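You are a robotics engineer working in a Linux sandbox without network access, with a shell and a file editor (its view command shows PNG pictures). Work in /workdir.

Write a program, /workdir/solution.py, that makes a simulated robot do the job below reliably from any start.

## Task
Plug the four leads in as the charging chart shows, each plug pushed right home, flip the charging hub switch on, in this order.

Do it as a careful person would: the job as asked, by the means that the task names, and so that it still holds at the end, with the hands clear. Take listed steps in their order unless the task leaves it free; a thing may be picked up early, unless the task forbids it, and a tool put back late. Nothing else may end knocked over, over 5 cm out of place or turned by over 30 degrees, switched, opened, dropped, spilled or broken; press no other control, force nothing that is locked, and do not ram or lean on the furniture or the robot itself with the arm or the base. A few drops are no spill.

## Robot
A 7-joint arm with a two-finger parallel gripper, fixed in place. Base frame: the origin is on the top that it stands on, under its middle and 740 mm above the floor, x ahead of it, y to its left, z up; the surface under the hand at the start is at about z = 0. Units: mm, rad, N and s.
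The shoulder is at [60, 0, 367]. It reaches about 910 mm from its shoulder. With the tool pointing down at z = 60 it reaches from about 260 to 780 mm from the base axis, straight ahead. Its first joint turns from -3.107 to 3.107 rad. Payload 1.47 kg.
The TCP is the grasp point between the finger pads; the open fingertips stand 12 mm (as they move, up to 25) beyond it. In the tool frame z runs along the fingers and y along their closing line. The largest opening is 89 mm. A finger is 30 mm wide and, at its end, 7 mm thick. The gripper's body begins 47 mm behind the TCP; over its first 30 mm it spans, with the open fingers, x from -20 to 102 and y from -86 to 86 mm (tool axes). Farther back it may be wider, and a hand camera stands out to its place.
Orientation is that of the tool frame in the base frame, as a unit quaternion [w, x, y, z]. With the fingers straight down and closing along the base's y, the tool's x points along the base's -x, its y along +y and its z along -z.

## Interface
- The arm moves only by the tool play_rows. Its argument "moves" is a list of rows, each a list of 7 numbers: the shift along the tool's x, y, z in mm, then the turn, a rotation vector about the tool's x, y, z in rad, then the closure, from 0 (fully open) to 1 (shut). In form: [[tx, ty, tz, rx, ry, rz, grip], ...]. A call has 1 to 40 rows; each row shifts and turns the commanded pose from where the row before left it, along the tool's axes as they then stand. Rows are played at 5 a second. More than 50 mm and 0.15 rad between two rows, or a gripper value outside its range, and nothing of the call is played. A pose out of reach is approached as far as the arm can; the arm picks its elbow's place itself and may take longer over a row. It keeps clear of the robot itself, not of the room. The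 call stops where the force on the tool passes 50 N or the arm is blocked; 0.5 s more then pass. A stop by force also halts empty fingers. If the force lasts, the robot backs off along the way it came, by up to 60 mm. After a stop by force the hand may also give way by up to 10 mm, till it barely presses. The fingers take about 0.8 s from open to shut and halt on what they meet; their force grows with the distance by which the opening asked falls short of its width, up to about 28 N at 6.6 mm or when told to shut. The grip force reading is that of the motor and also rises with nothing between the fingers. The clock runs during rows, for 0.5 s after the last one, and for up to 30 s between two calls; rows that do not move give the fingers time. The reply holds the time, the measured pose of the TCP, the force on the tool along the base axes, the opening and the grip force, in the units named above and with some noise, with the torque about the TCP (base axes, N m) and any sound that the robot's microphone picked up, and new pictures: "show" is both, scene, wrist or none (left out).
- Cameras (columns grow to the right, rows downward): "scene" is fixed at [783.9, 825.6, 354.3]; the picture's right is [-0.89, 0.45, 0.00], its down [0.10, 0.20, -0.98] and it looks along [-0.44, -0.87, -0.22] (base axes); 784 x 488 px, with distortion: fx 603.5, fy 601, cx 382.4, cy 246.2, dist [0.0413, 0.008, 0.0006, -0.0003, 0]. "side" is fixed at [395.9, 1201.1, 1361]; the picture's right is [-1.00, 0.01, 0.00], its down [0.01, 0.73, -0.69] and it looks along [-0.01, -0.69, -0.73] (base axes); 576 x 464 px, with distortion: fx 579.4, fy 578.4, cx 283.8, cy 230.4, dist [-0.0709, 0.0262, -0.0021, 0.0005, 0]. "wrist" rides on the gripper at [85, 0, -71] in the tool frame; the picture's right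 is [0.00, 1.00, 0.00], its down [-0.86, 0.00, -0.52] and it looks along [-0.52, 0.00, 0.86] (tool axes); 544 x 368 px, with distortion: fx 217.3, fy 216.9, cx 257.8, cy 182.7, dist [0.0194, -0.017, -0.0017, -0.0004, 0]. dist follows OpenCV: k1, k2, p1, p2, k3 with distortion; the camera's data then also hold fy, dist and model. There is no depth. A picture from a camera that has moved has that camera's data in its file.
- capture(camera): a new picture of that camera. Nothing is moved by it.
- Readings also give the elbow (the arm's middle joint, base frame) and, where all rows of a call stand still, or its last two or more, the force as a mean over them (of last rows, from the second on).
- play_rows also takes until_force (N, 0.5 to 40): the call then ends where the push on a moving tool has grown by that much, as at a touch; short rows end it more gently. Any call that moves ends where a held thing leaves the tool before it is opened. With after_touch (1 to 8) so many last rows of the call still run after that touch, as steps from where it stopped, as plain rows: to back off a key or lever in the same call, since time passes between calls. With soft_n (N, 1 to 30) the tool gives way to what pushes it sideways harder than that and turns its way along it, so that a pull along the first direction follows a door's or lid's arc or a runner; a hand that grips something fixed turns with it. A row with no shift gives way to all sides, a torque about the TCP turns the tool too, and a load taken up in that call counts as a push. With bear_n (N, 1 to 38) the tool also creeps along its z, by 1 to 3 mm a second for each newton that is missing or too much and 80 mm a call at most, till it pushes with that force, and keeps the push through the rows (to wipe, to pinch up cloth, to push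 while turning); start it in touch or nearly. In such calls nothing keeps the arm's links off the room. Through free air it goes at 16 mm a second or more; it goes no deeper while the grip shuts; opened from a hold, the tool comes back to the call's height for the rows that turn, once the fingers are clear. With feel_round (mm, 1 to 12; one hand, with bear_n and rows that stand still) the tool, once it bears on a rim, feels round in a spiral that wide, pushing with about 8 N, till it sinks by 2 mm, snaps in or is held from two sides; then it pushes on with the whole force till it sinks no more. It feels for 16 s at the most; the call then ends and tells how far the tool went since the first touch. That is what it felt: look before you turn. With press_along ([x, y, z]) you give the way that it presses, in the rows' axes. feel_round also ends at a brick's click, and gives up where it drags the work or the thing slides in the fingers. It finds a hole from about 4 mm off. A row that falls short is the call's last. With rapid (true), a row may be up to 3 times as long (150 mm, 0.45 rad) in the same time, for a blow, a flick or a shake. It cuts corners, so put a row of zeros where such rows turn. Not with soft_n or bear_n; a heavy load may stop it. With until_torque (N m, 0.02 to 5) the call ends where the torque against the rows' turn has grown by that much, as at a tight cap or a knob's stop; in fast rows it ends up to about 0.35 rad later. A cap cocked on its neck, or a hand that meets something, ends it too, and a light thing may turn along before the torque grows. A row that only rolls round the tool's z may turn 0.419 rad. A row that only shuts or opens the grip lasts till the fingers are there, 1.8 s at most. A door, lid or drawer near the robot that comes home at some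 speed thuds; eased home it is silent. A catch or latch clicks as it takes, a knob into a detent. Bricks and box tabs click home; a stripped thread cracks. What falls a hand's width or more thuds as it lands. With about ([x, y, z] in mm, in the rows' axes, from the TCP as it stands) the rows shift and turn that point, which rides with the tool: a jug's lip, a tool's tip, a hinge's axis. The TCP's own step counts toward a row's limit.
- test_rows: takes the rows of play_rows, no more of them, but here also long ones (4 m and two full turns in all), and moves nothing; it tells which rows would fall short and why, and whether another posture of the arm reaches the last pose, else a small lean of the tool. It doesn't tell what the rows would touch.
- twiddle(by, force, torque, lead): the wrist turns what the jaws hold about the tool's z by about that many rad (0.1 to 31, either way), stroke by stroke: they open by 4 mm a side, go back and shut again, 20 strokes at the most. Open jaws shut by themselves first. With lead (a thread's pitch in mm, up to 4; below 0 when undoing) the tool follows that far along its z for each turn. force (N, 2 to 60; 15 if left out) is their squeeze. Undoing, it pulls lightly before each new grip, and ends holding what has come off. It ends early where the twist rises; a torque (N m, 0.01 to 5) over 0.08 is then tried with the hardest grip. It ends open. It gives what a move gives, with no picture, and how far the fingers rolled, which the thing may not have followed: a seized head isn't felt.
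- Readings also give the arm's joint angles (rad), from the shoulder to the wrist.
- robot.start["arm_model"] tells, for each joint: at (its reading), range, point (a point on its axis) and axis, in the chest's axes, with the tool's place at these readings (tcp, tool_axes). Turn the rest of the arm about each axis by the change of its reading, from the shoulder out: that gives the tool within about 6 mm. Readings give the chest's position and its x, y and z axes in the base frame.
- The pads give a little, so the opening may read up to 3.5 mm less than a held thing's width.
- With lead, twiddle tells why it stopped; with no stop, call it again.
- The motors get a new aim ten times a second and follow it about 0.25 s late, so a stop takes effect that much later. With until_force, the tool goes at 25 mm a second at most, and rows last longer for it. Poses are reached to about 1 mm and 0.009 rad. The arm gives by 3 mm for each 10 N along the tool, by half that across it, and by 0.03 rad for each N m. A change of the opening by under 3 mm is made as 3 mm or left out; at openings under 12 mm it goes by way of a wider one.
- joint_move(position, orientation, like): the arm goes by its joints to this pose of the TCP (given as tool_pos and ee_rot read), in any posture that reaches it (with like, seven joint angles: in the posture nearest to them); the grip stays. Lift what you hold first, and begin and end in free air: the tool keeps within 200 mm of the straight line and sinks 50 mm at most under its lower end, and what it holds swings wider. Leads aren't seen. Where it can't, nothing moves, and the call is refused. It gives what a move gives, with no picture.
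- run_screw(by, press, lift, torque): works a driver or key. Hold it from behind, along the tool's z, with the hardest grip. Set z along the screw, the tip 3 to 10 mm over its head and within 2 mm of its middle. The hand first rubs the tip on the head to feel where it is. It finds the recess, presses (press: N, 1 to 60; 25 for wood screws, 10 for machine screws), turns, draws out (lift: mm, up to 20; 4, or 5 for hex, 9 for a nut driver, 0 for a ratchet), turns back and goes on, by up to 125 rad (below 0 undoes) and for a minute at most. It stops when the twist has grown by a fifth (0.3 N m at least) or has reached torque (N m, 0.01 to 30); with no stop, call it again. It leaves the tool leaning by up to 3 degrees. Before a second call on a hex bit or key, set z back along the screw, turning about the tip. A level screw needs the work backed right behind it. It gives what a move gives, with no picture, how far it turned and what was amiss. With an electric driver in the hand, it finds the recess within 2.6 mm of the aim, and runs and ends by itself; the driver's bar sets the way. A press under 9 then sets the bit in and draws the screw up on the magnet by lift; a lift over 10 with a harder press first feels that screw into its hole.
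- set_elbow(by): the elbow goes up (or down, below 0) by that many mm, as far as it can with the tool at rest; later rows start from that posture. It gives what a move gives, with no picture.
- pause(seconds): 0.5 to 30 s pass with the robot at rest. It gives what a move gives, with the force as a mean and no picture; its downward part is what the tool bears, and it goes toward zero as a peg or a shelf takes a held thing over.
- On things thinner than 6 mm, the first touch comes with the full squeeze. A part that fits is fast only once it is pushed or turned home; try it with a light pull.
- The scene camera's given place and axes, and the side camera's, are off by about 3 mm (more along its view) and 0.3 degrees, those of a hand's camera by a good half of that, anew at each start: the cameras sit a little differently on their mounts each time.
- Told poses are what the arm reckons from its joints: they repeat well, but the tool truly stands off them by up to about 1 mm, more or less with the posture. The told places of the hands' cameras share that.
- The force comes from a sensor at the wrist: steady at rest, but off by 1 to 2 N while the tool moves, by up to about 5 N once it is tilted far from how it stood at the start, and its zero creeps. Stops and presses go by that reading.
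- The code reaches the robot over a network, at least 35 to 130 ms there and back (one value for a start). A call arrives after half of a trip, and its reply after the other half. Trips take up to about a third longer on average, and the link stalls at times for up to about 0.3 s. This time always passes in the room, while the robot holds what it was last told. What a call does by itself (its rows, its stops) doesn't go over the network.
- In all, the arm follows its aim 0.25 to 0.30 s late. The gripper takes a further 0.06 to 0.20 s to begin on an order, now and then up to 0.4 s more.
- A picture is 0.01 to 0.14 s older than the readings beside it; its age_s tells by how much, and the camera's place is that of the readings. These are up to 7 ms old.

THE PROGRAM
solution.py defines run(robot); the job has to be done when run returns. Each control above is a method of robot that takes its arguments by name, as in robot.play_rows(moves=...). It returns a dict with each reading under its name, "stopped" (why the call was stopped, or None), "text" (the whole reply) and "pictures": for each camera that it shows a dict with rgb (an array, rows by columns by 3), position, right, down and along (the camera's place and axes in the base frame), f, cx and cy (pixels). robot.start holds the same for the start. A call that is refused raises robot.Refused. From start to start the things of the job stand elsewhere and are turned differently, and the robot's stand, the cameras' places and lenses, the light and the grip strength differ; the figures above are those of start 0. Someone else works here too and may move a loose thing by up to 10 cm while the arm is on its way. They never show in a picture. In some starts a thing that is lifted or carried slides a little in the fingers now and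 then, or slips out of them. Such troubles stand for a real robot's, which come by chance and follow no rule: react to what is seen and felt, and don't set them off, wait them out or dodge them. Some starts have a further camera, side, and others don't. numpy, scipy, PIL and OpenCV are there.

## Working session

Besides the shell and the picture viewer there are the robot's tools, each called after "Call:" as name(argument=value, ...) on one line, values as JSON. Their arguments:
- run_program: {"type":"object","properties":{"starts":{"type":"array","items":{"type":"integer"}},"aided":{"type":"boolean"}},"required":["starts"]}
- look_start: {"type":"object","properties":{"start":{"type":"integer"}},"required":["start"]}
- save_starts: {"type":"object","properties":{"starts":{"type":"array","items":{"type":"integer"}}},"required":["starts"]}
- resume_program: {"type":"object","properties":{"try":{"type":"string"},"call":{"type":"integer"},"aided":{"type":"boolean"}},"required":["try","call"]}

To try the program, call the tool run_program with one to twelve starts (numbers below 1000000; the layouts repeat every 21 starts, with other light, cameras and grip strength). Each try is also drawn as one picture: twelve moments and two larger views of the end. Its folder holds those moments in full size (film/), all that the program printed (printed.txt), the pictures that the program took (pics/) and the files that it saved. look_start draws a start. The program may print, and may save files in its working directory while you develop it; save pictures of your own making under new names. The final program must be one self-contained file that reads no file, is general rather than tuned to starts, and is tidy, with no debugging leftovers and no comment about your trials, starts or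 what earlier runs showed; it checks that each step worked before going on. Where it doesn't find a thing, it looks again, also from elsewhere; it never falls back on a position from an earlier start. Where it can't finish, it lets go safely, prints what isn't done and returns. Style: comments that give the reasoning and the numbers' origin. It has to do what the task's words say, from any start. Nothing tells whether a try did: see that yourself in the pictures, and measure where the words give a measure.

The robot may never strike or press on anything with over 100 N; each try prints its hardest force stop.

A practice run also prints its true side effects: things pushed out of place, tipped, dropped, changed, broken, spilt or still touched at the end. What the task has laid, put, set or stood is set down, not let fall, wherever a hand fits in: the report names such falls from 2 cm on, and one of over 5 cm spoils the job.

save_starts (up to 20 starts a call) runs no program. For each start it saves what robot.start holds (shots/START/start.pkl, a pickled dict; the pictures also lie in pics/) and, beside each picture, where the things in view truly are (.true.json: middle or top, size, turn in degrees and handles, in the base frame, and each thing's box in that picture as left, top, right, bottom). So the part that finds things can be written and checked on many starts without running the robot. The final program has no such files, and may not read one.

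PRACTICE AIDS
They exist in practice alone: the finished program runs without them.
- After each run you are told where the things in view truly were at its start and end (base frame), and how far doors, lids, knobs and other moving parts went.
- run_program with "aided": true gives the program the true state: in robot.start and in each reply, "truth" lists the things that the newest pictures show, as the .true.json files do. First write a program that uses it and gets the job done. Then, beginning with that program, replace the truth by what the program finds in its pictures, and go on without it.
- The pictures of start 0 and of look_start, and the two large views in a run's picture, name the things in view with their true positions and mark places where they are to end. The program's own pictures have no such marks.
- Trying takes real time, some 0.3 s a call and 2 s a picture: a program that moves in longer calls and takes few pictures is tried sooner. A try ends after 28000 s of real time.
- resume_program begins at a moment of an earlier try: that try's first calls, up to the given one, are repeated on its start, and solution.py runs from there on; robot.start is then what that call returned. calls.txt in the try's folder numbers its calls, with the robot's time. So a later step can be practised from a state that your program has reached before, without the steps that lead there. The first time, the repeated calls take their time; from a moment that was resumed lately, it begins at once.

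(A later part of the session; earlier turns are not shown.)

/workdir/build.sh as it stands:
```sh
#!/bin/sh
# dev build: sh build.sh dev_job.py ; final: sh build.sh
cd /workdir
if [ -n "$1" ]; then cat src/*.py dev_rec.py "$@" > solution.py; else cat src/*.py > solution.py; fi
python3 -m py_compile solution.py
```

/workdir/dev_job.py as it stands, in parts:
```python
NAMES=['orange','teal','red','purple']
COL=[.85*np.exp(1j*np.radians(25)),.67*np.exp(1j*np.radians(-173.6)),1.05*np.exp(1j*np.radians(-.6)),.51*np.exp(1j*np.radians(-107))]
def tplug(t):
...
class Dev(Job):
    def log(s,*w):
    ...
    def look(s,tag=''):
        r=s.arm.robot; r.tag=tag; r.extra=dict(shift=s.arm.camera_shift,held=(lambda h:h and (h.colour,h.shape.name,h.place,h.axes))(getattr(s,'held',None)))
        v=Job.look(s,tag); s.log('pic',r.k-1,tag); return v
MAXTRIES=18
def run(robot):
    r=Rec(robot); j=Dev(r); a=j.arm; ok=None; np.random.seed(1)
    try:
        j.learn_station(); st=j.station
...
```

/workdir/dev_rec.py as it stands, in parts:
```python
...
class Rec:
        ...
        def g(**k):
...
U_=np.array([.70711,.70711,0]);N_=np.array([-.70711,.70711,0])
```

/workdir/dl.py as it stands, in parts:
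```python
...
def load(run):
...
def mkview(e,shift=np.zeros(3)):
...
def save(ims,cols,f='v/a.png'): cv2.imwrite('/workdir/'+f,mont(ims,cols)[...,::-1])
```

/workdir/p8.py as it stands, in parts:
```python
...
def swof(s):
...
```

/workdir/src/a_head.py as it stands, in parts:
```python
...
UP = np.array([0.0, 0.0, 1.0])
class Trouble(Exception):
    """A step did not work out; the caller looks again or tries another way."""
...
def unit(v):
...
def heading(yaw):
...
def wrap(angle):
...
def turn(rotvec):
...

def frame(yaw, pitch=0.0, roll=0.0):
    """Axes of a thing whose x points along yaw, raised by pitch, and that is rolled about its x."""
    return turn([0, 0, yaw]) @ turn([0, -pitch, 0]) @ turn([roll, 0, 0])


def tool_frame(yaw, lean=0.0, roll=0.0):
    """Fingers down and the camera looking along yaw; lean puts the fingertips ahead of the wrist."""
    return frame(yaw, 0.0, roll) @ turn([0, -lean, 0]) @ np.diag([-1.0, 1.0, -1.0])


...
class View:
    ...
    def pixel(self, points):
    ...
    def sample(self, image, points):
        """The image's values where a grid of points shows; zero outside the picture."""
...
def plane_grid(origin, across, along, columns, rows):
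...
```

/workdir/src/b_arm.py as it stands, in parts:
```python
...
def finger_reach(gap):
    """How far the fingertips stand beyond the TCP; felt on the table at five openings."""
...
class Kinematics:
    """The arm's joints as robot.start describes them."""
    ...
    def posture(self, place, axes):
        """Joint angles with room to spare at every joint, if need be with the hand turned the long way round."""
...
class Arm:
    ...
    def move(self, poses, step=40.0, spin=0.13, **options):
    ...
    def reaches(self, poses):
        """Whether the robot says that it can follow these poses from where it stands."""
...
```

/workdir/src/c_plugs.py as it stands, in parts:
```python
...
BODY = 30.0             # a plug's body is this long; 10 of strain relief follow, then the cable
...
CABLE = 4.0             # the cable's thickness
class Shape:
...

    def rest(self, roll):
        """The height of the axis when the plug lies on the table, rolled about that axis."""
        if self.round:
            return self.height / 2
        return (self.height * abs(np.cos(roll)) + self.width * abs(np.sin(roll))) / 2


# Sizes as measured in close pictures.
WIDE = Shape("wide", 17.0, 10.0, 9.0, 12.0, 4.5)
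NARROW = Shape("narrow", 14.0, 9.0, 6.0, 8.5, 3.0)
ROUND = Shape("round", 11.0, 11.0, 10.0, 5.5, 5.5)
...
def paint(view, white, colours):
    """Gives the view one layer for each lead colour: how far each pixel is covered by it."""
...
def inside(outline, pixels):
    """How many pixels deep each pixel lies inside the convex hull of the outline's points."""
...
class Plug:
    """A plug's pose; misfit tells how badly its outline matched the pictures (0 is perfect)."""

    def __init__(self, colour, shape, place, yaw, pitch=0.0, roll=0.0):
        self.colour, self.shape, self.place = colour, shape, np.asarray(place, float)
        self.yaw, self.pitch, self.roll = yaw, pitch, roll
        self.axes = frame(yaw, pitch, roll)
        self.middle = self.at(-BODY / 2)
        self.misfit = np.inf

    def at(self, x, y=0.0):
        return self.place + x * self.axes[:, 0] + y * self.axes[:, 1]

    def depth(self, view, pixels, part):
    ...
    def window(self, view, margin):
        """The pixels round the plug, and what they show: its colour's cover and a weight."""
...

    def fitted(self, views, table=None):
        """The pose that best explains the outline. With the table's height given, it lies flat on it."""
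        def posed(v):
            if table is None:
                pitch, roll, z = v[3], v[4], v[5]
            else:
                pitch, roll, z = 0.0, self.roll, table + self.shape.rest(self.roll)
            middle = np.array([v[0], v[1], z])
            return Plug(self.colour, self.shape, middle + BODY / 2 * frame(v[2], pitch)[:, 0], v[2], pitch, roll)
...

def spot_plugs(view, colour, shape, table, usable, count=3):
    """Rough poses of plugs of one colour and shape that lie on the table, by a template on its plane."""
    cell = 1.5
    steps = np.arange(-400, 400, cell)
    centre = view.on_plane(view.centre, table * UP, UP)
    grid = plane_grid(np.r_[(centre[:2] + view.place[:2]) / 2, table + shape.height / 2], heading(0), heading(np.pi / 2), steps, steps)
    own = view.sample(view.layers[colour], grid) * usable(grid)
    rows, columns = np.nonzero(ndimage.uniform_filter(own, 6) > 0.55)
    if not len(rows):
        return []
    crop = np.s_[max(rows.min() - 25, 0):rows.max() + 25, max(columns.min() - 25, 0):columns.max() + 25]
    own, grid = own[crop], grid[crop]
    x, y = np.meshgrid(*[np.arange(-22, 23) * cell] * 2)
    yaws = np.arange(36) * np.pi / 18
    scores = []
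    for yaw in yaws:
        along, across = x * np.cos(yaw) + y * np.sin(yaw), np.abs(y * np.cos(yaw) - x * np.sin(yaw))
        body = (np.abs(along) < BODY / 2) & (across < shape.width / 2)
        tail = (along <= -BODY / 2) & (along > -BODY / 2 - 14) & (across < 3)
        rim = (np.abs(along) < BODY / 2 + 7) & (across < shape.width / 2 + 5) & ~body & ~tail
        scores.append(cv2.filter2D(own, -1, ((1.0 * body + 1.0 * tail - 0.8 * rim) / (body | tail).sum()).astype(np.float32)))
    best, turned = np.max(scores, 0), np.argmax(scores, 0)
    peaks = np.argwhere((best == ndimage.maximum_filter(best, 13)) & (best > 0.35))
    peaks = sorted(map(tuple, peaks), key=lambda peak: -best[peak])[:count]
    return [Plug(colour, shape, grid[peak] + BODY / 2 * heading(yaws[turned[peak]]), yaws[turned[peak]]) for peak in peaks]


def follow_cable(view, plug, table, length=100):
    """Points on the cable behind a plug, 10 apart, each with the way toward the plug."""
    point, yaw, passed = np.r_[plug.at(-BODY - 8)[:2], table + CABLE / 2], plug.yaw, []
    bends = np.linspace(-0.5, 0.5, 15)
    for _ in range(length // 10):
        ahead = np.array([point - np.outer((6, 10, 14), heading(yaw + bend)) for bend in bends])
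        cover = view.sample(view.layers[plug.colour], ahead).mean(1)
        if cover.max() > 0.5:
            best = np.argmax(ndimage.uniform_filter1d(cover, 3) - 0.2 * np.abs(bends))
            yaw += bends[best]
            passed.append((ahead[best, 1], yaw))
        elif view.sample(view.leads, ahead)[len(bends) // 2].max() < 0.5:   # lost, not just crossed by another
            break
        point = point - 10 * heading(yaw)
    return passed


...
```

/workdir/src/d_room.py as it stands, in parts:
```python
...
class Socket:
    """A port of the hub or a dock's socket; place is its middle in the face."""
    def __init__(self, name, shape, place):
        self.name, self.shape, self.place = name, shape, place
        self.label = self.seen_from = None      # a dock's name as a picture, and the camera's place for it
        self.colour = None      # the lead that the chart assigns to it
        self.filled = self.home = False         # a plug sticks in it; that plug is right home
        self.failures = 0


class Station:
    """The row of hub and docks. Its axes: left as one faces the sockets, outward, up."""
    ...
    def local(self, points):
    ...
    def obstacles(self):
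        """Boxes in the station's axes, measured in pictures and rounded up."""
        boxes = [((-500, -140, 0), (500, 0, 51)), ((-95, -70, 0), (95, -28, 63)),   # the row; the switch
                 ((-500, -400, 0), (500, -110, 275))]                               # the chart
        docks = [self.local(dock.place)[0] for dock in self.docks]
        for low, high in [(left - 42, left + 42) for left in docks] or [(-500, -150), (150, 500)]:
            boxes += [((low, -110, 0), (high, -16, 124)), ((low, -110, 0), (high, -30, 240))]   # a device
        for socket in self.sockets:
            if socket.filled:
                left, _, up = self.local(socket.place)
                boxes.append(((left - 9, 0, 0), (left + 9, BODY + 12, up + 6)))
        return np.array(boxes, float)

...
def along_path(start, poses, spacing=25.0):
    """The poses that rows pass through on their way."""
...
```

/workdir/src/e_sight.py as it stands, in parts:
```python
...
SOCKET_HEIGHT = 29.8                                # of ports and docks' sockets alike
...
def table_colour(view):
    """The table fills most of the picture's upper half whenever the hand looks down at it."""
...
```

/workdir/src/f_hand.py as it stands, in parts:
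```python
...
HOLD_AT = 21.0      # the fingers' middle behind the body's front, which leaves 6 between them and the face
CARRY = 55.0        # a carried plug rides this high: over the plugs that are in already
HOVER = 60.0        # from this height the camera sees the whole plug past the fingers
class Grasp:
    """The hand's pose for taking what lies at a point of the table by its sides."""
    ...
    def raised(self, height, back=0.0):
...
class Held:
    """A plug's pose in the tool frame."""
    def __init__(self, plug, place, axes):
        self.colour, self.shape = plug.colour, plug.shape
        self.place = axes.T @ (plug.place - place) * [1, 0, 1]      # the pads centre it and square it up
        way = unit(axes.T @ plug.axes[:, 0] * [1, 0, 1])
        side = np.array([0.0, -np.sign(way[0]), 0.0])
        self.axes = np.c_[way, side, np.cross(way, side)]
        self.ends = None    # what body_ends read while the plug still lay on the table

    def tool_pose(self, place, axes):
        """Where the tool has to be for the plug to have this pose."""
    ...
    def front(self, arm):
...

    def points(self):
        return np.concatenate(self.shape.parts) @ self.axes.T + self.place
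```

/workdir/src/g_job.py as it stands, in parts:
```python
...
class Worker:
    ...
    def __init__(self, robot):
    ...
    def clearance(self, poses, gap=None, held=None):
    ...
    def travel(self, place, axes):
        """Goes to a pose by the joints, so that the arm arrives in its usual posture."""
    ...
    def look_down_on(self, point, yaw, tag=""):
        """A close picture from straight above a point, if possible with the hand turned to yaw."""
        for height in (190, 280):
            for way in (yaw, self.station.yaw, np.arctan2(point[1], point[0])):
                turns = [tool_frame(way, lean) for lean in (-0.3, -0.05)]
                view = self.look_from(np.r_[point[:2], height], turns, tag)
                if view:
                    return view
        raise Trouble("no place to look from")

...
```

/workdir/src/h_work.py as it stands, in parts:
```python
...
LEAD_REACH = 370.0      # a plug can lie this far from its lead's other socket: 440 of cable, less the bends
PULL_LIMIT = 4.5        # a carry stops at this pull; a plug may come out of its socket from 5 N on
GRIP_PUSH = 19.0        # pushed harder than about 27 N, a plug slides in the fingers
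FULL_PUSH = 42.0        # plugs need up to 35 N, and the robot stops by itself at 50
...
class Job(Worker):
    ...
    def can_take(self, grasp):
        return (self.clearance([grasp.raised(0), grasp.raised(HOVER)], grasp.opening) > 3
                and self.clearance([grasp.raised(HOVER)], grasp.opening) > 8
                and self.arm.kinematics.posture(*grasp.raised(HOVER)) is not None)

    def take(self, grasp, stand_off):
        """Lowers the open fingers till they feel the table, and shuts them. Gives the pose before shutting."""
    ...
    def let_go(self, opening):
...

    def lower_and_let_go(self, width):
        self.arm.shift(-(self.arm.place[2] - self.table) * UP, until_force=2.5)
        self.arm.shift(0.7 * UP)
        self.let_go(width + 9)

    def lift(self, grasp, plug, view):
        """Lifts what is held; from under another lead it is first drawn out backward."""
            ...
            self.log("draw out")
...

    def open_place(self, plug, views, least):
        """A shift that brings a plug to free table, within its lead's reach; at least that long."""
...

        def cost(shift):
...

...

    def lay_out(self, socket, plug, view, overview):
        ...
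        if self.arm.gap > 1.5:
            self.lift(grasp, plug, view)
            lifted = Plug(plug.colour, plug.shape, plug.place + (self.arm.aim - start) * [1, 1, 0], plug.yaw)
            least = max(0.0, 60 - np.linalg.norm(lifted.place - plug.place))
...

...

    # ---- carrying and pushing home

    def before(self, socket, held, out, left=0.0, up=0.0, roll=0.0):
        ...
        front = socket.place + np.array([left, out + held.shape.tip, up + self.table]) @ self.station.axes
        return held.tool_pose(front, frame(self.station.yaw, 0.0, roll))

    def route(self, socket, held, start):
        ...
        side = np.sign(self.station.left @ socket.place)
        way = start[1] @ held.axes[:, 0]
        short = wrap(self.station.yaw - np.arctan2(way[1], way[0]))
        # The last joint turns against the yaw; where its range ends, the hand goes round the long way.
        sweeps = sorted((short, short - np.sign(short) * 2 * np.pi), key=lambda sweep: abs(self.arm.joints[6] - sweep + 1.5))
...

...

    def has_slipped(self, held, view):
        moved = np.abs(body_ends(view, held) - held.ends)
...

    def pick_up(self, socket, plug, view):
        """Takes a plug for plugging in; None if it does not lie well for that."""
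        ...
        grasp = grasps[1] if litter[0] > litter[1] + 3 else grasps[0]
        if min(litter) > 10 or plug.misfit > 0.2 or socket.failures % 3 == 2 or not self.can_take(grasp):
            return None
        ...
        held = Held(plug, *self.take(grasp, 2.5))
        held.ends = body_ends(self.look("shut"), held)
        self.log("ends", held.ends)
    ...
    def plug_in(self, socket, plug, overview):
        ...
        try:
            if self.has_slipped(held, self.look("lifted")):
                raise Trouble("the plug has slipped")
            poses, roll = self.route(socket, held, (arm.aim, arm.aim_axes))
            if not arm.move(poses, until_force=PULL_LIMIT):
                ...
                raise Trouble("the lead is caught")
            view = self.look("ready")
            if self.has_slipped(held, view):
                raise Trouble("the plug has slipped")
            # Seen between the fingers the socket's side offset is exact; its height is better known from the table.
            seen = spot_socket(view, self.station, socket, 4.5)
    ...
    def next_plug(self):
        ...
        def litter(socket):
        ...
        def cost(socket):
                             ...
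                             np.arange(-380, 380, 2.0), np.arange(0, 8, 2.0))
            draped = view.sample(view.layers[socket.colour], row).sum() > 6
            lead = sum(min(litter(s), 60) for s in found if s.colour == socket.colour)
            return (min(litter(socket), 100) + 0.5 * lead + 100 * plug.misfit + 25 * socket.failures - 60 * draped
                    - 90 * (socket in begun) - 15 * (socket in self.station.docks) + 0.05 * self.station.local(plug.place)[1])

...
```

```bash
cd /workdir; cat > q3.py <<'E'
from p8 import *
def truth(s):
    o={}
    for f in glob.glob(f'shots/{s}/pics/*.true.json'):
        T=json.load(open(f)); T=T if isinstance(T,list) else T['things']
        for t in T: o[t['name']]=t
    return o
def station(s):
    T=Station(swof(s)+60*U_+46*N_,-np.pi/4); T.docks=[Socket(n,sh,T.at(l,0,SOCKET_HEIGHT)) for n,sh,l in (('baby',NARROW,224.5),('tooth',ROUND,335),('face',NARROW,-335),('night',ROUND,-225))]; return T
if __name__=='__main__':
  for s in range(21):
    T=station(s); t=truth(s); o=[]
    for n in ('red narrow','red wide','teal round','teal wide','orange narrow','orange wide','purple round','purple wide'):
        if n+' plug' not in t: o.append('?'); continue
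        p=tplug(t[n+' plug']); g=Grasp(p.at(-21),p.yaw,p.shape.width,3,0); c=T.clearance([g.raised(0),g.raised(60)],g.opening); l=T.local(p.middle)
        o.append(f"{l[0]:.0f},{l[1]:.0f},{np.degrees(wrap(p.yaw-T.yaw)):.0f}"+(f"!{c:.0f}" if c<3 else ''))
    print(s,*o)
E
python3 q3.py; python3 -c "import mujoco" 2>&1 | tail -1
```

```text
0 -155,36,61!-6 -134,75,61 47,38,-68!-4 29,79,-68 -65,206,61 -44,245,61 25,226,-106 37,268,-106
1 -77,35,92!-9 -79,79,92 122,71,-123!2 145,108,-123 -39,188,89 -38,233,89 135,155,-84 131,198,-84
2 -100,62,101 -109,105,101 144,48,-68 127,89,-68 -139,183,88 -138,226,88 81,191,-95 84,235,-95
3 -138,35,113!-15 -155,75,113 69,94,-78 59,137,-78 -106,174,100 -114,218,100 9,231,-80 1,274,-80
4 -145,47,74!2 -133,90,74 84,86,-125 109,122,-125 -131,173,56 -107,210,56 64,181,-87 60,225,-87
5 -47,107,88 -46,151,88 137,90,-56 117,128,-60 17,75,53 44,111,53 69,212,-77 61,247,-90
6 -189,38,58!-2 -166,76,58 103,15,-109!-26 117,57,-109!3 18,199,73 30,242,73 23,95,-70 9,136,-70
7 -132,41,67!-2 -115,81,67 171,26,-99!-18 177,70,-99 -50,205,83 -45,249,83 79,158,-111 94,200,-111
8 -103,41,61!0 -81,80,61 35,59,-60 12,97,-60 -96,184,86 -93,228,86 103,154,-84 99,198,-84
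9 -149,84,115 -168,123,115 118,64,-101 126,107,-101 -117,187,93 -119,231,93 28,102,-62 7,141,-62
10 11,82,70 26,123,70 127,25,-115!-28 145,65,-115 -80,216,66 -62,256,66 58,218,-64 39,257,-64
11 -47,65,64 -28,104,64 134,93,-90 135,138,-90 70,65,123 47,102,123 33,166,-108 46,208,-108
12 -80,87,84 -76,131,84 94,78,-73 82,120,-73 -17,196,92 -19,240,92 107,204,-77 96,247,-77
13 -101,50,114!-3 -119,90,114 45,35,-75!-6 35,78,-75 -61,187,113 -79,226,113 47,210,-122 70,251,-121
14 -36,42,117!-9 -57,82,117 72,69,-114 89,110,-114 -115,195,96 -120,239,96 12,162,-115 30,202,-115
15 -62,61,74 -51,104,74 151,71,-94 154,115,-94 54,116,93 52,160,93 131,173,-101 140,216,-101
16 -21,98,113 -38,139,113 178,23,-91!-27 179,66,-91 -158,170,107 -173,212,107 78,205,-85 75,249,-85
17 -184,46,80!-4 -176,89,80 104,90,-75 76,134,-76 -122,188,99 -130,231,99 64,177,-110 84,221,-102
18 -77,73,88 -65,114,94 0,51,-104!0 10,94,-104 -80,185,112 -102,223,115 35,199,-95 39,243,-95
19 -132,104,119 -154,142,119 163,33,-94!-11 166,77,-94 42,93,114 25,133,114 28,233,-61 7,271,-61
20 -84,76,53 -55,109,60 120,46,-55 94,82,-55 -68,220,89 -70,263,93 9,208,-84 4,252,-84
```

```bash
cd /workdir && python3 - <<'E'
p='src/d_room.py'; s=open(p).read()
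i=s.index('        boxes = [((-500, -140, 0)'); k=s.index('        for socket in self.sockets:\n            if socket.filled')
s=s[:i]+'''        boxes = [((-94, -66, 0), (94, 0, 51)), ((-76, -62, 0), (-44, -30, 63)),     # the hub; its switch
                 ((-500, -400, 0), (500, -110, 275))]                               # the chart
        docks = [self.local(dock.place)[0] for dock in self.docks]
        for low, high in [(left - 43, left + 43) for left in docks] or [(-500, -150), (150, 500)]:
            boxes += [((low, -110, 0), (high, 0, 47)),                                          # a dock
                      ((low, -110, 0), (high, -16, 124)), ((low, -110, 0), (high, -30, 240))]   # its device
'''+s[k:]
open(p,'w').write(s)
E
sed -i 's/    print(s,\*o)/    print(s,*[x for x in o if "!" in x])/' q3.py; sed -i 's/c=T.clearance(\[g.raised(0),g.raised(60)\],g.opening)/c=T.clearance([g.raised(0),g.raised(30),g.raised(60)],g.opening); c2=max(T.clearance([h.raised(0),h.raised(30),h.raised(60)],h.opening) for h in [Grasp(p.at(-b),p.yaw+f,p.shape.width if b<35 else 4,3,0,0) for b in (8,15,21,32,60,80,100) for f in (0,np.pi)])/; s/f"!{c:.0f}"/f"!{c:.0f}\/{c2:.0f}"/' q3.py; python3 q3.py | awk 'NF>1'
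```

```text
0 -155,36,61!-6/18 47,38,-68!-4/27
1 -77,35,92!-6/14 122,71,-123!2/14
3 -138,35,113!-15/7
6 -189,38,58!-2/26 103,15,-109!-26/-2
7 171,26,-99!-18/-12
10 127,25,-115!-28/3
13 -101,50,114!-2/4 45,35,-75!-6/27
14 -36,42,117!-9/-2
16 178,23,-91!-28/-14
17 -184,46,80!-4/10
18 0,51,-104!0/5
19 163,33,-94!-11/-9
```

```bash
cd /workdir && cat > q4.py <<'E'
from q3 import *
for s,n in ((0,'red narrow'),(1,'red narrow'),(3,'red narrow'),(6,'teal round'),(7,'teal round'),(10,'teal round'),(13,'red narrow'),(14,'red narrow'),(16,'teal round'),(17,'red narrow'),(18,'teal round'),(19,'teal round')):
    T=station(s); p=tplug(truth(s)[n+' plug']); K=Kinematics(pickle.load(open(f'shots/{s}/start.pkl','rb'))); o=[]
    for b,f,lean in itertools.product((0,8,15,21,32),(0,np.pi),(0,.35,-.35)):
        h=Grasp(p.at(-b),p.yaw+f,p.shape.width,3,0,lean); c=T.clearance([h.raised(0),h.raised(30),h.raised(60)],h.opening)
        o.append((round(c),b,int(f>0),lean,'' if c<0 or K.posture(*h.raised(60)) is not None else 'X'))
    print(s,*sorted(o,reverse=True)[:5])
E
python3 q4.py
```

```text
0 (12, 0, 0, -0.35, '') (7, 8, 0, -0.35, '') (5, 32, 1, -0.35, '') (5, 32, 0, 0.35, '') (1, 15, 0, -0.35, '')
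1 (1, 32, 1, -0.35, '') (1, 32, 0, 0.35, '') (-2, 21, 1, -0.35, '') (-2, 21, 0, 0.35, '') (-4, 15, 1, -0.35, '')
3 (7, 15, 1, 0, '') (7, 8, 1, 0, '') (6, 32, 1, 0.35, '') (5, 21, 1, 0, '') (4, 21, 1, 0.35, '')
6 (-2, 32, 1, 0, '') (-9, 21, 1, 0, '') (-9, 15, 1, 0, '') (-9, 8, 1, 0, '') (-9, 0, 1, 0, '')
7 (12, 8, 1, 0.35, '') (12, 8, 0, -0.35, '') (11, 0, 1, 0.35, '') (11, 0, 0, -0.35, '') (5, 15, 1, 0.35, '')
10 (3, 21, 1, 0, '') (2, 32, 1, 0.35, '') (2, 15, 1, 0, '') (-4, 0, 1, 0.35, '') (-4, 0, 0, -0.35, '')
13 (8, 0, 1, 0.35, '') (8, 0, 0, -0.35, '') (7, 0, 1, 0, '') (7, 0, 0, 0, '') (6, 8, 1, 0.35, '')
14 (5, 0, 1, 0.35, '') (5, 0, 0, -0.35, '') (4, 8, 1, 0.35, '') (4, 8, 0, -0.35, '') (1, 15, 1, 0.35, '')
16 (8, 0, 1, 0.35, '') (8, 0, 0, -0.35, '') (0, 15, 1, 0.35, '') (0, 15, 0, -0.35, '') (0, 8, 1, 0.35, '')
17 (6, 0, 0, -0.35, '') (4, 0, 1, 0.35, '') (1, 8, 1, 0.35, '') (1, 8, 0, -0.35, '') (-1, 32, 1, -0.35, '')
18 (7, 0, 1, 0, '') (7, 0, 0, 0, '') (5, 8, 1, 0, '') (5, 8, 0, 0, '') (4, 21, 1, 0.35, '')
19 (14, 15, 1, 0.35, '') (14, 15, 0, -0.35, '') (13, 8, 1, 0.35, '') (13, 8, 0, -0.35, '') (10, 21, 1, 0.35, '')
```

```bash
cd /workdir && python3 - <<'E'
def edit(p,*pairs):
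    s=open(p).read()
    for a,b in pairs:
        if isinstance(a,tuple):
            i=s.index(a[0]); k=s.index(a[1],i) if a[1] else len(s); s=s[:i]+b+s[k:]
        else:
            assert s.count(a)==1,(p,a,s.count(a)); s=s.replace(a,b)
    open(p,'w').write(s)
open('ed.py','w').write('''def edit(p,*pairs):
    p='/workdir/'+p; s=open(p).read()
    for a,b in pairs:
        if isinstance(a,tuple):
            i=s.index(a[0]); k=s.index(a[1],i) if a[1] else len(s); s=s[:i]+b+s[k:]
        else:
            assert s.count(a)==1,(p,a,s.count(a)); s=s.replace(a,b)
    open(p,'w').write(s)
''')
edit('src/c_plugs.py',
(('    def fitted(','def spot_plugs'),'''    def fitted(self, views, table):
        """The pose, resting on a surface of that height, that best explains the outline."""
        def posed(v):
            middle = np.r_[v[:2], table + self.shape.rest(self.roll)]
            return Plug(self.colour, self.shape, middle + BODY / 2 * heading(v[2]), v[2], self.roll)

        def misses(v, windows, blur):
            plug = posed(v)
            parts = [(plug.cover(view, pixels, blur) - own) * weight for view, (pixels, own, weight) in zip(views, windows)]
            return np.concatenate(parts + [(v - first) * [0.02, 0.02, 0.3]])    # a weak pull toward the first guess

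        v = first = np.r_[self.middle[:2], self.yaw]
        for margin, blur in ((7, 1.8), (4, 0.8)):
            windows = [posed(v).window(view, margin) for view in views]
            v = least_squares(misses, v, args=(windows, blur), x_scale=[1, 1, 0.05], max_nfev=12, ftol=1e-3).x
        plug = posed(v)
        wrong = area = 0.0
        for view in views:
            pixels, own, weight = plug.window(view, 3)
            cover = plug.cover(view, pixels, 0.8)
            wrong += ((cover - own) ** 2) @ weight ** 2
            area += cover @ weight ** 2
        whole = len(views) * BODY * plug.width
        plug.misfit = (wrong + 0.3 * max(0.0, 0.9 * whole - area)) / whole    # what is hidden counts a little
        plug.misfit += 0.05 * bool(self.roll)                                 # plugs seldom lie on edge
        return plug


'''),
(('    def __init__(self, colour, shape, place, yaw, pitch','    def at(self, x'),'''    def __init__(self, colour, shape, place, yaw, roll=0.0):
        self.colour, self.shape, self.place = colour, shape, np.asarray(place, float)
        self.yaw, self.roll, self.axes = yaw, roll, frame(yaw, roll)
        self.width = shape.height if roll else shape.width      # as it lies: flat, or on edge
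        self.middle = self.at(-BODY / 2)
        self.misfit = np.inf

'''),
('''    def at(self, x, y=0.0):
        return self.place + x * self.axes[:, 0] + y * self.axes[:, 1]
''','''    def at(self, x):
        return self.place + x * self.axes[:, 0]
'''),
(('    def rest(self','# Sizes as'),'''    def rest(self, roll):
        """The height of the axis when the plug lies on the table, flat or on edge."""
        return (self.width if roll else self.height) / 2


'''),
('''    return [Plug(colour, shape, grid[peak] + BODY / 2 * heading(yaws[turned[peak]]), yaws[turned[peak]]) for peak in peaks]
''','''    return [Plug(colour, shape, grid[peak] + BODY / 2 * heading(yaws[turned[peak]]), yaws[turned[peak]], roll)
            for peak in peaks for roll in ((0.0,) if shape.round else (0.0, np.pi / 2))]
'''),
(('def follow_cable',None),'''def follow_cable(views, plug, table, length):
    """Points on the cable behind a plug, each with the way toward the plug and the length of cable up to it."""
    point, yaw, passed = np.r_[plug.at(-BODY - 8)[:2], table + CABLE / 2], plug.yaw, []
    bends = np.linspace(-0.6, 0.6, 17)
    for run in range(int(BODY / 2) + 18, length, 10):
        view = next((view for view in views if view.sample(view.free, point[None, None] - 14 * heading(yaw)) > 0.9), views[-1])
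        ahead = np.array([point - np.outer((6, 10, 14), heading(yaw + bend)) for bend in bends])
        cover = view.sample(view.layers[plug.colour], ahead).mean(1)
        if cover.max() > 0.5:
            best = np.argmax(ndimage.uniform_filter1d(cover, 3) - 0.2 * np.abs(bends))
            yaw += bends[best]
            passed.append((ahead[best, 1], yaw, run, view))
        elif view.sample(view.leads, ahead)[len(bends) // 2].max() < 0.5:   # lost, not just crossed by another
            break
        point = point - 10 * heading(yaw)
    return passed
'''))
edit('src/a_head.py',
('''def frame(yaw, pitch=0.0, roll=0.0):
    """Axes of a thing whose x points along yaw, raised by pitch, and that is rolled about its x."""
    return turn([0, 0, yaw]) @ turn([0, -pitch, 0]) @ turn([roll, 0, 0])
''','''def yaw_of(v):
    return np.arctan2(v[1], v[0])


def frame(yaw, roll=0.0):
    """Axes of a thing whose x points along yaw and that is rolled about its x."""
    return turn([0, 0, yaw]) @ turn([roll, 0, 0])
'''),('frame(yaw, 0.0, roll)','frame(yaw, roll)'))
edit('src/f_hand.py',
('''        self.ends = None    # what body_ends read while the plug still lay on the table
''','''        self.outline = None
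'''),
('''    def points(self):''','''    def remember(self, view):
        """Notes how the plug shows between the fingers, without any cable that lies behind it."""
        place, axes = view.tool
        pixels = np.argwhere(np.ones_like(view.free))[:, ::-1]
        near = inside(view.pixel(self.points() @ axes.T + place), pixels).reshape(view.free.shape) > -3
        self.outline = (view.layers[self.colour] > 0.35) & near

    def slide(self, view):
        """By how many pixels the body's front or rear has moved up or down the picture since then."""
        place, axes = view.tool
        now, shifts, moved = view.layers[self.colour] > 0.35, np.arange(-14, 15), []
        # The camera looks from behind, so the outline ends at the front's top edge and the rear's bottom edge.
        for corner in ([0, 0, self.shape.height / 2], [-BODY, 0, -self.shape.height / 2]):
            column, row = view.pixel(place + axes @ (self.place + self.axes @ corner)).round().astype(int)
            across = slice(column - int(0.8 * self.shape.width), column + int(0.8 * self.shape.width) + 1)
            before = self.outline[row - 7:row + 10, across]
            wrong = [(before != now[row - 7 + k:row + 10 + k, across]).mean() + 0.006 * abs(k) for k in shifts]
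            moved.append(abs(shifts[np.argmin(wrong)]) if min(wrong) < 0.3 else shifts[-1])
        return max(moved)

    def points(self):'''))
edit('src/d_room.py',("        self.failures = 0\n","        self.failures = self.tumbles = 0        # vain attempts at its plug; times that it was rolled over\n"))
edit('src/h_work.py',
(('    def lower_and_let_go','    def lift('),'''    def lower_and_let_go(self, rise=0.7):
        self.arm.shift(-(self.arm.place[2] - self.table) * UP, until_force=2.5)
        self.arm.shift(rise * UP)
        self.let_go(self.arm.gap + 9)

'''),
(('    def open_place','    # ---- carrying'),'''    def open_places(self, plug, pivot, slack, least, overview):
        """Shifts and spins of the hand, best first, that bring a plug to free table with its cable trailing.

        Pushed back into its own cable a plug ends up tilted, so it is swung about a pivot on that cable.
        With slack, the fingers hold the pivot, and the plug is dragged along by so much cable."""
        anchors = [s.place for s in self.station.sockets if s.colour == plug.colour and s.filled]
        clutter = overview.leads - 0.6 * overview.layers[plug.colour] + 0.15 * (1 - overview.free)
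        options = []
        for reach, way in itertools.product(least + np.array([0, 25, 50, 85, 130, 190]), np.arange(16) * np.pi / 8):
            shift = reach * heading(way)
            line = (plug.middle - pivot + (-shift if slack else shift)) * [1, 1, 0]
            middle = pivot + shift + slack * unit(line) if slack else plug.middle + shift
            spare = np.linalg.norm(line) - (slack + least if slack else np.linalg.norm(plug.middle - pivot))
            spin = wrap(yaw_of(line) - yaw_of(plug.middle - pivot))
            yaw = yaw_of(line) if slack else plug.yaw + spin
            around = plane_grid(np.r_[middle[:2], self.table + 2], heading(yaw), heading(yaw + np.pi / 2),
                                np.arange(-36, 29, 2), np.arange(-26, 27, 2))
            out, radius = self.station.local(middle)[1], np.linalg.norm(middle[:2])
            limits = [80 - out, out - 300, 330 - radius, radius - 700]
            limits += [np.linalg.norm((pivot + shift if slack else middle) - anchor) + slack - LEAD_REACH for anchor in anchors]
            cost = (4 * overview.sample(clutter, around).sum() + 5 * np.maximum(limits, 0).sum()
                    + (4.0 if slack else 1.2) * max(-spare, 0) + 0.25 * reach + 12 * abs(spin))
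            options.append((cost, shift, np.clip(spin, -1.6, 1.6), Grasp(middle - 6 * heading(yaw), yaw, plug.shape.width, 3.0, self.table)))
        return [option[1:] for option in sorted(options, key=lambda option: option[0])]

    def lay_down(self, plug, pivot, slack, least, overview, roll=0.0):
        """Carries what is held to a place where the plug can be taken well, rolls it if asked, and lets go."""
        arm = self.arm
        tips = arm.aim + (finger_reach(arm.gap) - 8) * arm.aim_axes[:, 2]
        for shift, spin, next_grasp in self.open_places(plug, pivot, slack, least, overview)[:40]:
            rolled = turn(spin * UP) @ turn(roll * heading(plug.yaw))
            over = tips + shift + rolled @ (arm.aim - tips), rolled @ arm.aim_axes
            down = over[0] - (tips[2] - self.table - 8 - 14 * abs(roll)) * UP, over[1]
            if (self.clearance(along_path((arm.aim, arm.aim_axes), [over, down])[1:]) > 2 and self.can_take(next_grasp)
                    and arm.reaches([over, down])):
                self.log("lay down", self.station.axes @ shift, spin, roll)
                arm.move([over], until_force=PULL_LIMIT)
                break
        self.look("laid")
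        self.lower_and_let_go(0.7 + 4 * abs(roll))

    def lay_out(self, socket, plug, view, overview):
        """Takes a plug that lies badly wherever the fingers fit, by its body or its cable, and lays it in the open."""
        cable = follow_cable([view, overview], plug, self.table, 260)
        spots = [(plug.at(-back), plug.yaw, 0, view, 0.3 * abs(back - HOLD_AT)) for back in (HOLD_AT, 0, 8, 15, 32)]
        spots += [(*spot, 6 + 0.15 * spot[2] + 40 * bool(plug.roll)) for spot in cable[1:]]
        options = []
        for (point, yaw, slack, seen_in, cost), spare, flip, lean in itertools.product(spots, (5, 3), (0, np.pi), (0, 0.35, -0.35)):
            grasp = Grasp(point, yaw + flip, CABLE if slack else plug.width, spare, self.table, lean)
            cost += grasp.litter(seen_in, plug) + flip + 5 - spare + 10 * abs(lean)
            cost += 15 * sum(np.linalg.norm(point - tried) < 12 for tried in socket.tried)
            options.append((cost, grasp, slack))
        options.sort(key=lambda option: option[0])
        cost, grasp, slack = next((option for option in options if self.can_take(option[1])), [None] * 3)
        if grasp is None:
            raise Trouble("the hand does not fit at the plug")
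        self.log("lay out", cost, grasp.width, np.linalg.norm(grasp.point - plug.place))
        socket.tried.append(grasp.point)
        self.arm.opening = grasp.opening
        self.travel(*grasp.raised(HOVER))
        self.take(grasp, 7.0)
        start, gap, roll = self.arm.aim, self.arm.gap, 0.0
        if gap < 1.5:
            self.let_go(grasp.opening)
            raise Trouble("the fingers caught nothing")
        if not slack and not plug.shape.round and 8 < gap and abs(gap - plug.shape.width) > FLAT:
            # On edge or cornerwise: roll it over, the same way for a while, since a twisted cable may roll it back.
            roll = 0.7 * (-1) ** (socket.tumbles // 3)
            socket.tumbles += 1
        self.lift(grasp, plug, view)
        moved = (self.arm.aim - start) * [1, 1, 0]
        pivot = grasp.point if slack else cable[min(6, len(cable) - 1)][0] if len(cable) > 3 else plug.at(-100)
        lifted = Plug(plug.colour, plug.shape, plug.place + moved, plug.yaw)
        self.lay_down(lifted, pivot + moved, slack, 0.0 if roll else 45.0, overview, roll)

    def put_back(self, held, overview):
        """Lays a held plug on free table, to be taken afresh."""
        arm = self.arm
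        if arm.gap < 3:
            return self.let_go(held.shape.width + 9)
        arm.shift((self.table + CARRY - held.front(arm)[2]) * UP, until_force=PULL_LIMIT)
        plug = Plug(held.colour, held.shape, held.front(arm), yaw_of(arm.axes @ held.axes[:, 0]))
        upright = held.tool_pose(plug.place - 0 * self.station.inward, frame(plug.yaw))
        for out in (0, 60, 120, 180):       # a hand that is rolled to reach far has to come nearer first
            pose = upright[0] - out * unit(plug.place * [1, 1, 0]), upright[1]
            if self.clearance([pose]) > 2 and arm.reaches([pose]):
                arm.move([pose], until_force=PULL_LIMIT)
                break
        plug = Plug(held.colour, held.shape, held.front(arm), plug.yaw)
        self.lay_down(plug, plug.at(-140), 0, 0.0, overview)

'''),
('frame(self.station.yaw, 0.0, roll)','frame(self.station.yaw, roll)'),
('''        way = start[1] @ held.axes[:, 0]
        short = wrap(self.station.yaw - np.arctan2(way[1], way[0]))
''','''        short = wrap(self.station.yaw - yaw_of(start[1] @ held.axes[:, 0]))
'''),
(('    def has_slipped','    def pick_up'),'''    def check_hold(self, held, tag):
        """Makes sure that the plug sits in the fingers as it did; gives the picture."""
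        for step in (12 * UP, -12 * UP):    # a cable in the background may mislead one picture, but not both
            view = self.look(tag)
            slide = held.slide(view)
            self.log("slide", slide, self.arm.gap)
            if slide <= 4 and self.arm.gap > held.shape.width - 3:      # light and shade move an end by 3 pixels
                return view
            self.arm.shift(step)
        raise Trouble("the plug has slipped")

'''),
("plug.misfit > 0.2 or socket.failures % 3 == 2 or","plug.misfit > 0.2 or plug.roll or socket.failures % 4 == 3 or"),
(('        held.ends = body_ends','        self.lift(grasp, plug, view)\n        return held'),'''        if abs(arm.gap - grasp.width) > FLAT:
            self.look("shut")
            self.let_go(grasp.opening + 2)
            return None
        held.remember(self.look("shut"))
'''),
('''            if self.has_slipped(held, self.look("lifted")):
                raise Trouble("the plug has slipped")
''','''            self.check_hold(held, "lifted")
'''),
('''            view = self.look("ready")
            if self.has_slipped(held, view):
                raise Trouble("the plug has slipped")
''','''            view = self.check_hold(held, "ready")
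'''),
("> 3\n                and self.clearance([grasp.raised(HOVER)]","> 2\n                and self.clearance([grasp.raised(HOVER)]"),
("[grasp.raised(0), grasp.raised(HOVER)]","[grasp.raised(0), grasp.raised(HOVER / 2)]"),
("GRIP_PUSH = 19.0","FLAT = 1.0              # a plug that lies flat is gripped to within this of its width\nGRIP_PUSH = 19.0"),
("view.sample(view.layers[socket.colour], row).sum() > 6","(view.sample(view.layers[socket.colour], row) > 0.8).sum() > 3"),
("25 * socket.failures - 60 * draped","25 * max(socket.failures - 2, 0) - 60 * draped"),
("0.05 * self.station.local(plug.place)[1]","0.15 * self.station.local(plug.place)[1]"),
)
edit('src/d_room.py',("rolled over\n","rolled over\n        self.tried = []         # where its plug was taken to be laid out\n"))
edit('src/g_job.py',("np.arctan2(point[1], point[0])","yaw_of(point)"))
edit('dev_job.py',("MAXTRIES=18","MAXTRIES=22"))
E
cat > p12.py <<'E'
from p8 import *
for r in ('010_start0','010_start1','010_start5'):
    L=load('runs/'+r); o=[]; w=table_colour(mkview(L[0])); ref=None
    for i,e in enumerate(L):
        if e['tag'] in('shut','lifted','ready'):
            v=mkview(e,pose(e)[1]@e['extra']['shift']*0+e['extra']['shift']); paint(v,w,COL)
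            if e['tag']=='shut': ref=v; h=None; continue
            if h is None:
                c,n,p,a=e['extra']['held']; h=Held.__new__(Held); h.colour=c; h.shape={'wide':WIDE,'narrow':NARROW,'round':ROUND}[n]; h.place=p; h.axes=a; h.remember(ref); o.append('|'+n[0])
            o.append(h.slide(v))
    print(r,*o)
L=load('runs/008_start19'); w=table_colour(mkview(L[0])); e=L[10]; c,n,p,a=e['extra']['held']; h.colour=c; h.shape=WIDE; h.place=p; h.axes=a
v=mkview(e,e['extra']['shift']); paint(v,w,COL); pl=Plug(c,WIDE,np.zeros(3),0); pl.axes=v.tool[1]@a; pl.place=v.tool[0]+v.tool[1]@p
h.outline=pl.cover(v,np.argwhere(np.ones_like(v.free))[:,::-1],.8).reshape(v.free.shape)>.4; print('real slip',h.slide(v))
E
python3 p12.py; sh build.sh dev_job.py
```

```text
010_start0 |r 6 3 |w 3 0 |w 3 |w 1 1 |n 3 2 |n 2 0 |w 4 1 |w 2 1 |r 7 3
010_start1 |r 2 3 |w 2 0 |r 2 1 |w 1 1 |n 3 1 |w 3 1 |w 2 1
010_start5 |r 2 1 |w 1 0 |r 3 |w 1 1 |r 3 |r 6 |w 2 1 |r 5 |n 0 0
real slip 7
```

```bash
cd /workdir && python3 - <<'E'
from ed import edit
edit('src/f_hand.py',('''            before = self.outline[row - 7:row + 10, across]
            wrong = [(before != now[row - 7 + k:row + 10 + k, across]).mean() + 0.006 * abs(k) for k in shifts]
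''','''            before = self.outline[row - 7:row + 10, across].sum(1)
            # Widths row by row; a dark background lets the plug look up to two pixels wider.
            changes = [now[row - 7 + k:row + 10 + k, across].sum(1) - before for k in shifts]
            wrong = [np.maximum(np.abs(change) - 2, 0).mean() / self.shape.width + 0.006 * abs(k) for k, change in zip(shifts, changes)]
'''))
E
python3 p12.py; sh build.sh dev_job.py
```

```text
010_start0 |r 3 1 |w 3 8 |w 4 |w 1 1 |n 3 1 |n 2 0 |w 4 1 |w 2 1 |r 7 1
010_start1 |r 3 3 |w 2 0 |r 3 1 |w 1 1 |n 3 1 |w 3 1 |w 2 1
010_start5 |r 1 0 |w 1 0 |r 3 |w 1 1 |r 2 |r 5 |w 2 1 |r 5 |n 0 0
real slip 7
```

```bash
cd /workdir && grep -n "pic .* \(shut\|lifted\|ready\)" runs/010_start0/dev.txt | awk '{printf "%s:%s ",$5,$6}' | cut -c1-600; echo; cat > p13.py <<'E'
from p8 import *
ims=[]
for r,ii in (('010_start0',[int(a) for a in sys.argv[1].split(',')]),('010_start5',(42,43))):
    L=load('runs/'+r); w=table_colour(mkview(L[0]))
    for i in ii:
        v=mkview(L[i],L[i]['extra']['shift']); paint(v,w,COL); z=lambda im:cv2.resize(im[185:275,233:283],None,fx=4,fy=4,interpolation=cv2.INTER_NEAREST)
        ims.append(np.vstack([lab(z(v.rgb),i),z(np.dstack([v.leads*255]*3)).astype(np.uint8)]))
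save(ims,9)
E
python3 p13.py 15,16,74,75,76
```

```text
8:shut 9:lifted 10:ready 15:shut 16:lifted 17:ready 22:shut 23:lifted 31:shut 41:shut 42:lifted 43:ready 47:shut 48:lifted 49:ready 53:shut 54:lifted 55:ready 62:shut 63:lifted 64:ready 68:shut 69:lifted 70:ready 74:shut 75:lifted 76:ready 86:shut 90:shut 
```

View /workdir/v/a.png

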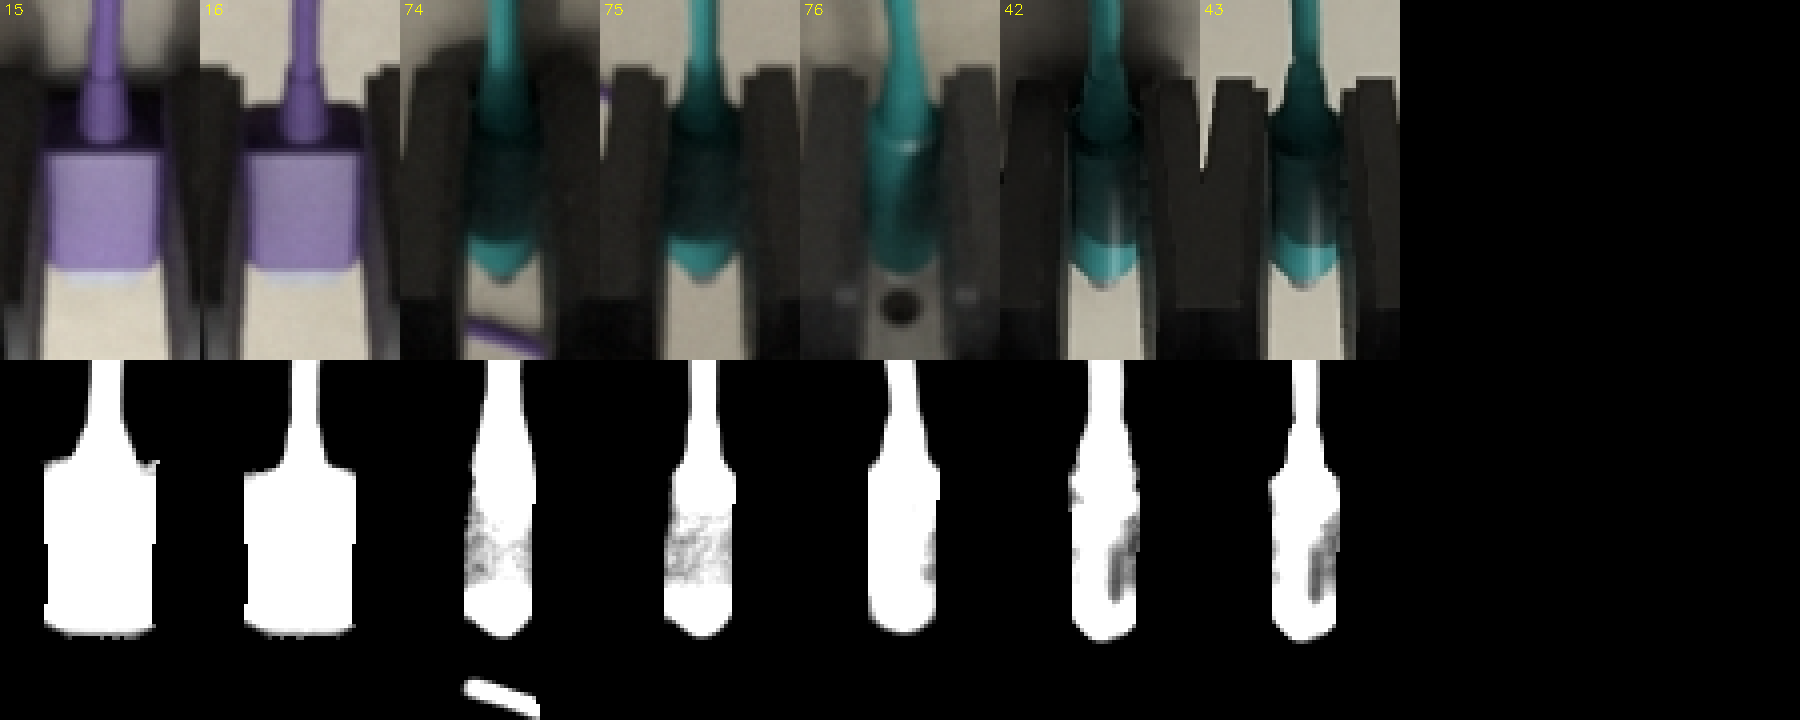

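```bash
cd /workdir && python3 - <<'E'
from ed import edit
edit('src/f_hand.py',("        self.outline = None\n",""),
(('    def remember','    def points(self)'),'''    def slide(self, view):
        """By how many pixels the body's front and rear show up or down the picture from where they should."""
        place, axes = view.tool
        parts = [view.pixel((part @ self.axes.T + self.place) @ axes.T + place) for part in self.shape.parts[:2]]
        shown, shifts, moved = view.layers[self.colour] > 0.4, np.arange(-14, 15), []
        half = int(0.7 * self.shape.width)
        for end in (parts[0][:, 1].max(), parts[0][:, 1].min()):
            columns, rows = np.meshgrid(round(parts[0][:, 0].mean()) + np.arange(-half, half + 1), round(end) + np.arange(-7, 8))
            pixels = np.c_[columns.ravel(), rows.ravel()]
            model = (np.max([inside(part, pixels) for part in parts], 0) > 0).reshape(rows.shape)
            wrong = [np.abs(shown[rows + k, columns].mean(1) - model.mean(1)).mean() + 0.004 * abs(k) for k in shifts]
            moved.append(shifts[np.argmin(wrong)] if min(wrong) < 0.3 else shifts[-1])
        return np.array(moved)

'''))
edit('src/h_work.py',('''            self.look("shut")
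''',''),('''        held.remember(self.look("shut"))
''',''))
E
cat > p12.py <<'E'
from p8 import *
for r in sys.argv[1:]:
    L=load('runs/'+r); o=[]; w=table_colour(mkview(L[0]))
    for i,e in enumerate(L):
        if e['tag'] in('lifted','ready'):
            v=mkview(e,e['extra']['shift']); paint(v,w,COL)
            c,n,p,a=e['extra']['held']; h=Held.__new__(Held); h.colour=c; h.shape={'wide':WIDE,'narrow':NARROW,'round':ROUND}[n]; h.place=p; h.axes=a
            o.append(('|'+n[0] if e['tag']=='lifted' else '')+'%d,%d'%tuple(h.slide(v)))
    print(r[-2:],*o)
E
python3 p12.py 010_start0 010_start1 010_start5 008_start0 008_start1 008_start11 008_start13 008_start19
```

```text
t0 |r-1,0 -1,-4 |w0,0 0,-9 |w0,-4 |w-3,-1 0,-2 |n-2,2 -1,2 |n-2,-2 -1,-3 |w-1,1 1,-1 |w-1,0 0,-2 |r-1,0 -1,-3
t1 |r0,-3 -1,-3 |w0,0 -2,-3 |r0,1 0,-3 |w-3,-4 -1,-4 |n-2,-1 -2,-4 |w-1,0 -1,-2 |w-1,0 -1,-3
t5 |r-1,-2 0,-2 |w-3,-3 -3,-5 |r0,-1 |w-1,-1 0,-2 |r-2,-4 |r0,0 |w-3,-3 -3,-4 |r0,-1 |n-1,-1 0,-1
t0 |w-1,1 0,-2 |w-1,1 0,0 |n-1,1 -2,0 |w-1,1 1,-1 |n-1,0 0,-1 |r2,3 2,1 |w1,2 1,0
t1 |w1,2 1,-1 |r1,1 2,1 |w1,2 1,0 |n14,3
11 |w0,2 0,1 |r2,2 1,-1 |w1,1 1,0 |r1,2 0,0 |w-1,0 1,-1
13 |w-1,2 1,-2 |w2,2 1,0
19 |r0,1 1,-1 |w-2,-7 -3,-11
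```

```bash
cd /workdir && python3 - <<'E'
from ed import edit
edit('src/h_work.py',('''            if slide <= 4 and self.arm.gap > held.shape.width - 3:      # light and shade move an end by 3 pixels
''','''            # A plug that sits well shows its ends within 4 pixels of these offsets, whatever the light.
            if np.abs(slide - [-0.7, -1.3]).max() < 5 and self.arm.gap > held.shape.width - 3:
'''))
edit('dev_job.py',("        v=Job.look(s,tag); s.log('pic',r.k-1,tag); return v","""        v=Job.look(s,tag); s.log('pic',r.k-1,tag)
        if tag in('lifted','ready'):
            h=s.held; t=r.truth.get(f'{NAMES[h.colour]} {h.shape.name} plug')
            if t: A=s.arm.axes@h.axes; s.log('true',(np.array(t['centre'])-h.front(s.arm))@A+[{'wide':15.5,'narrow':17,'round':15}[h.shape.name],0,0],90-t['tilt'])
        return v"""))
E
sh build.sh dev_job.py
```

```text
(no output)
```

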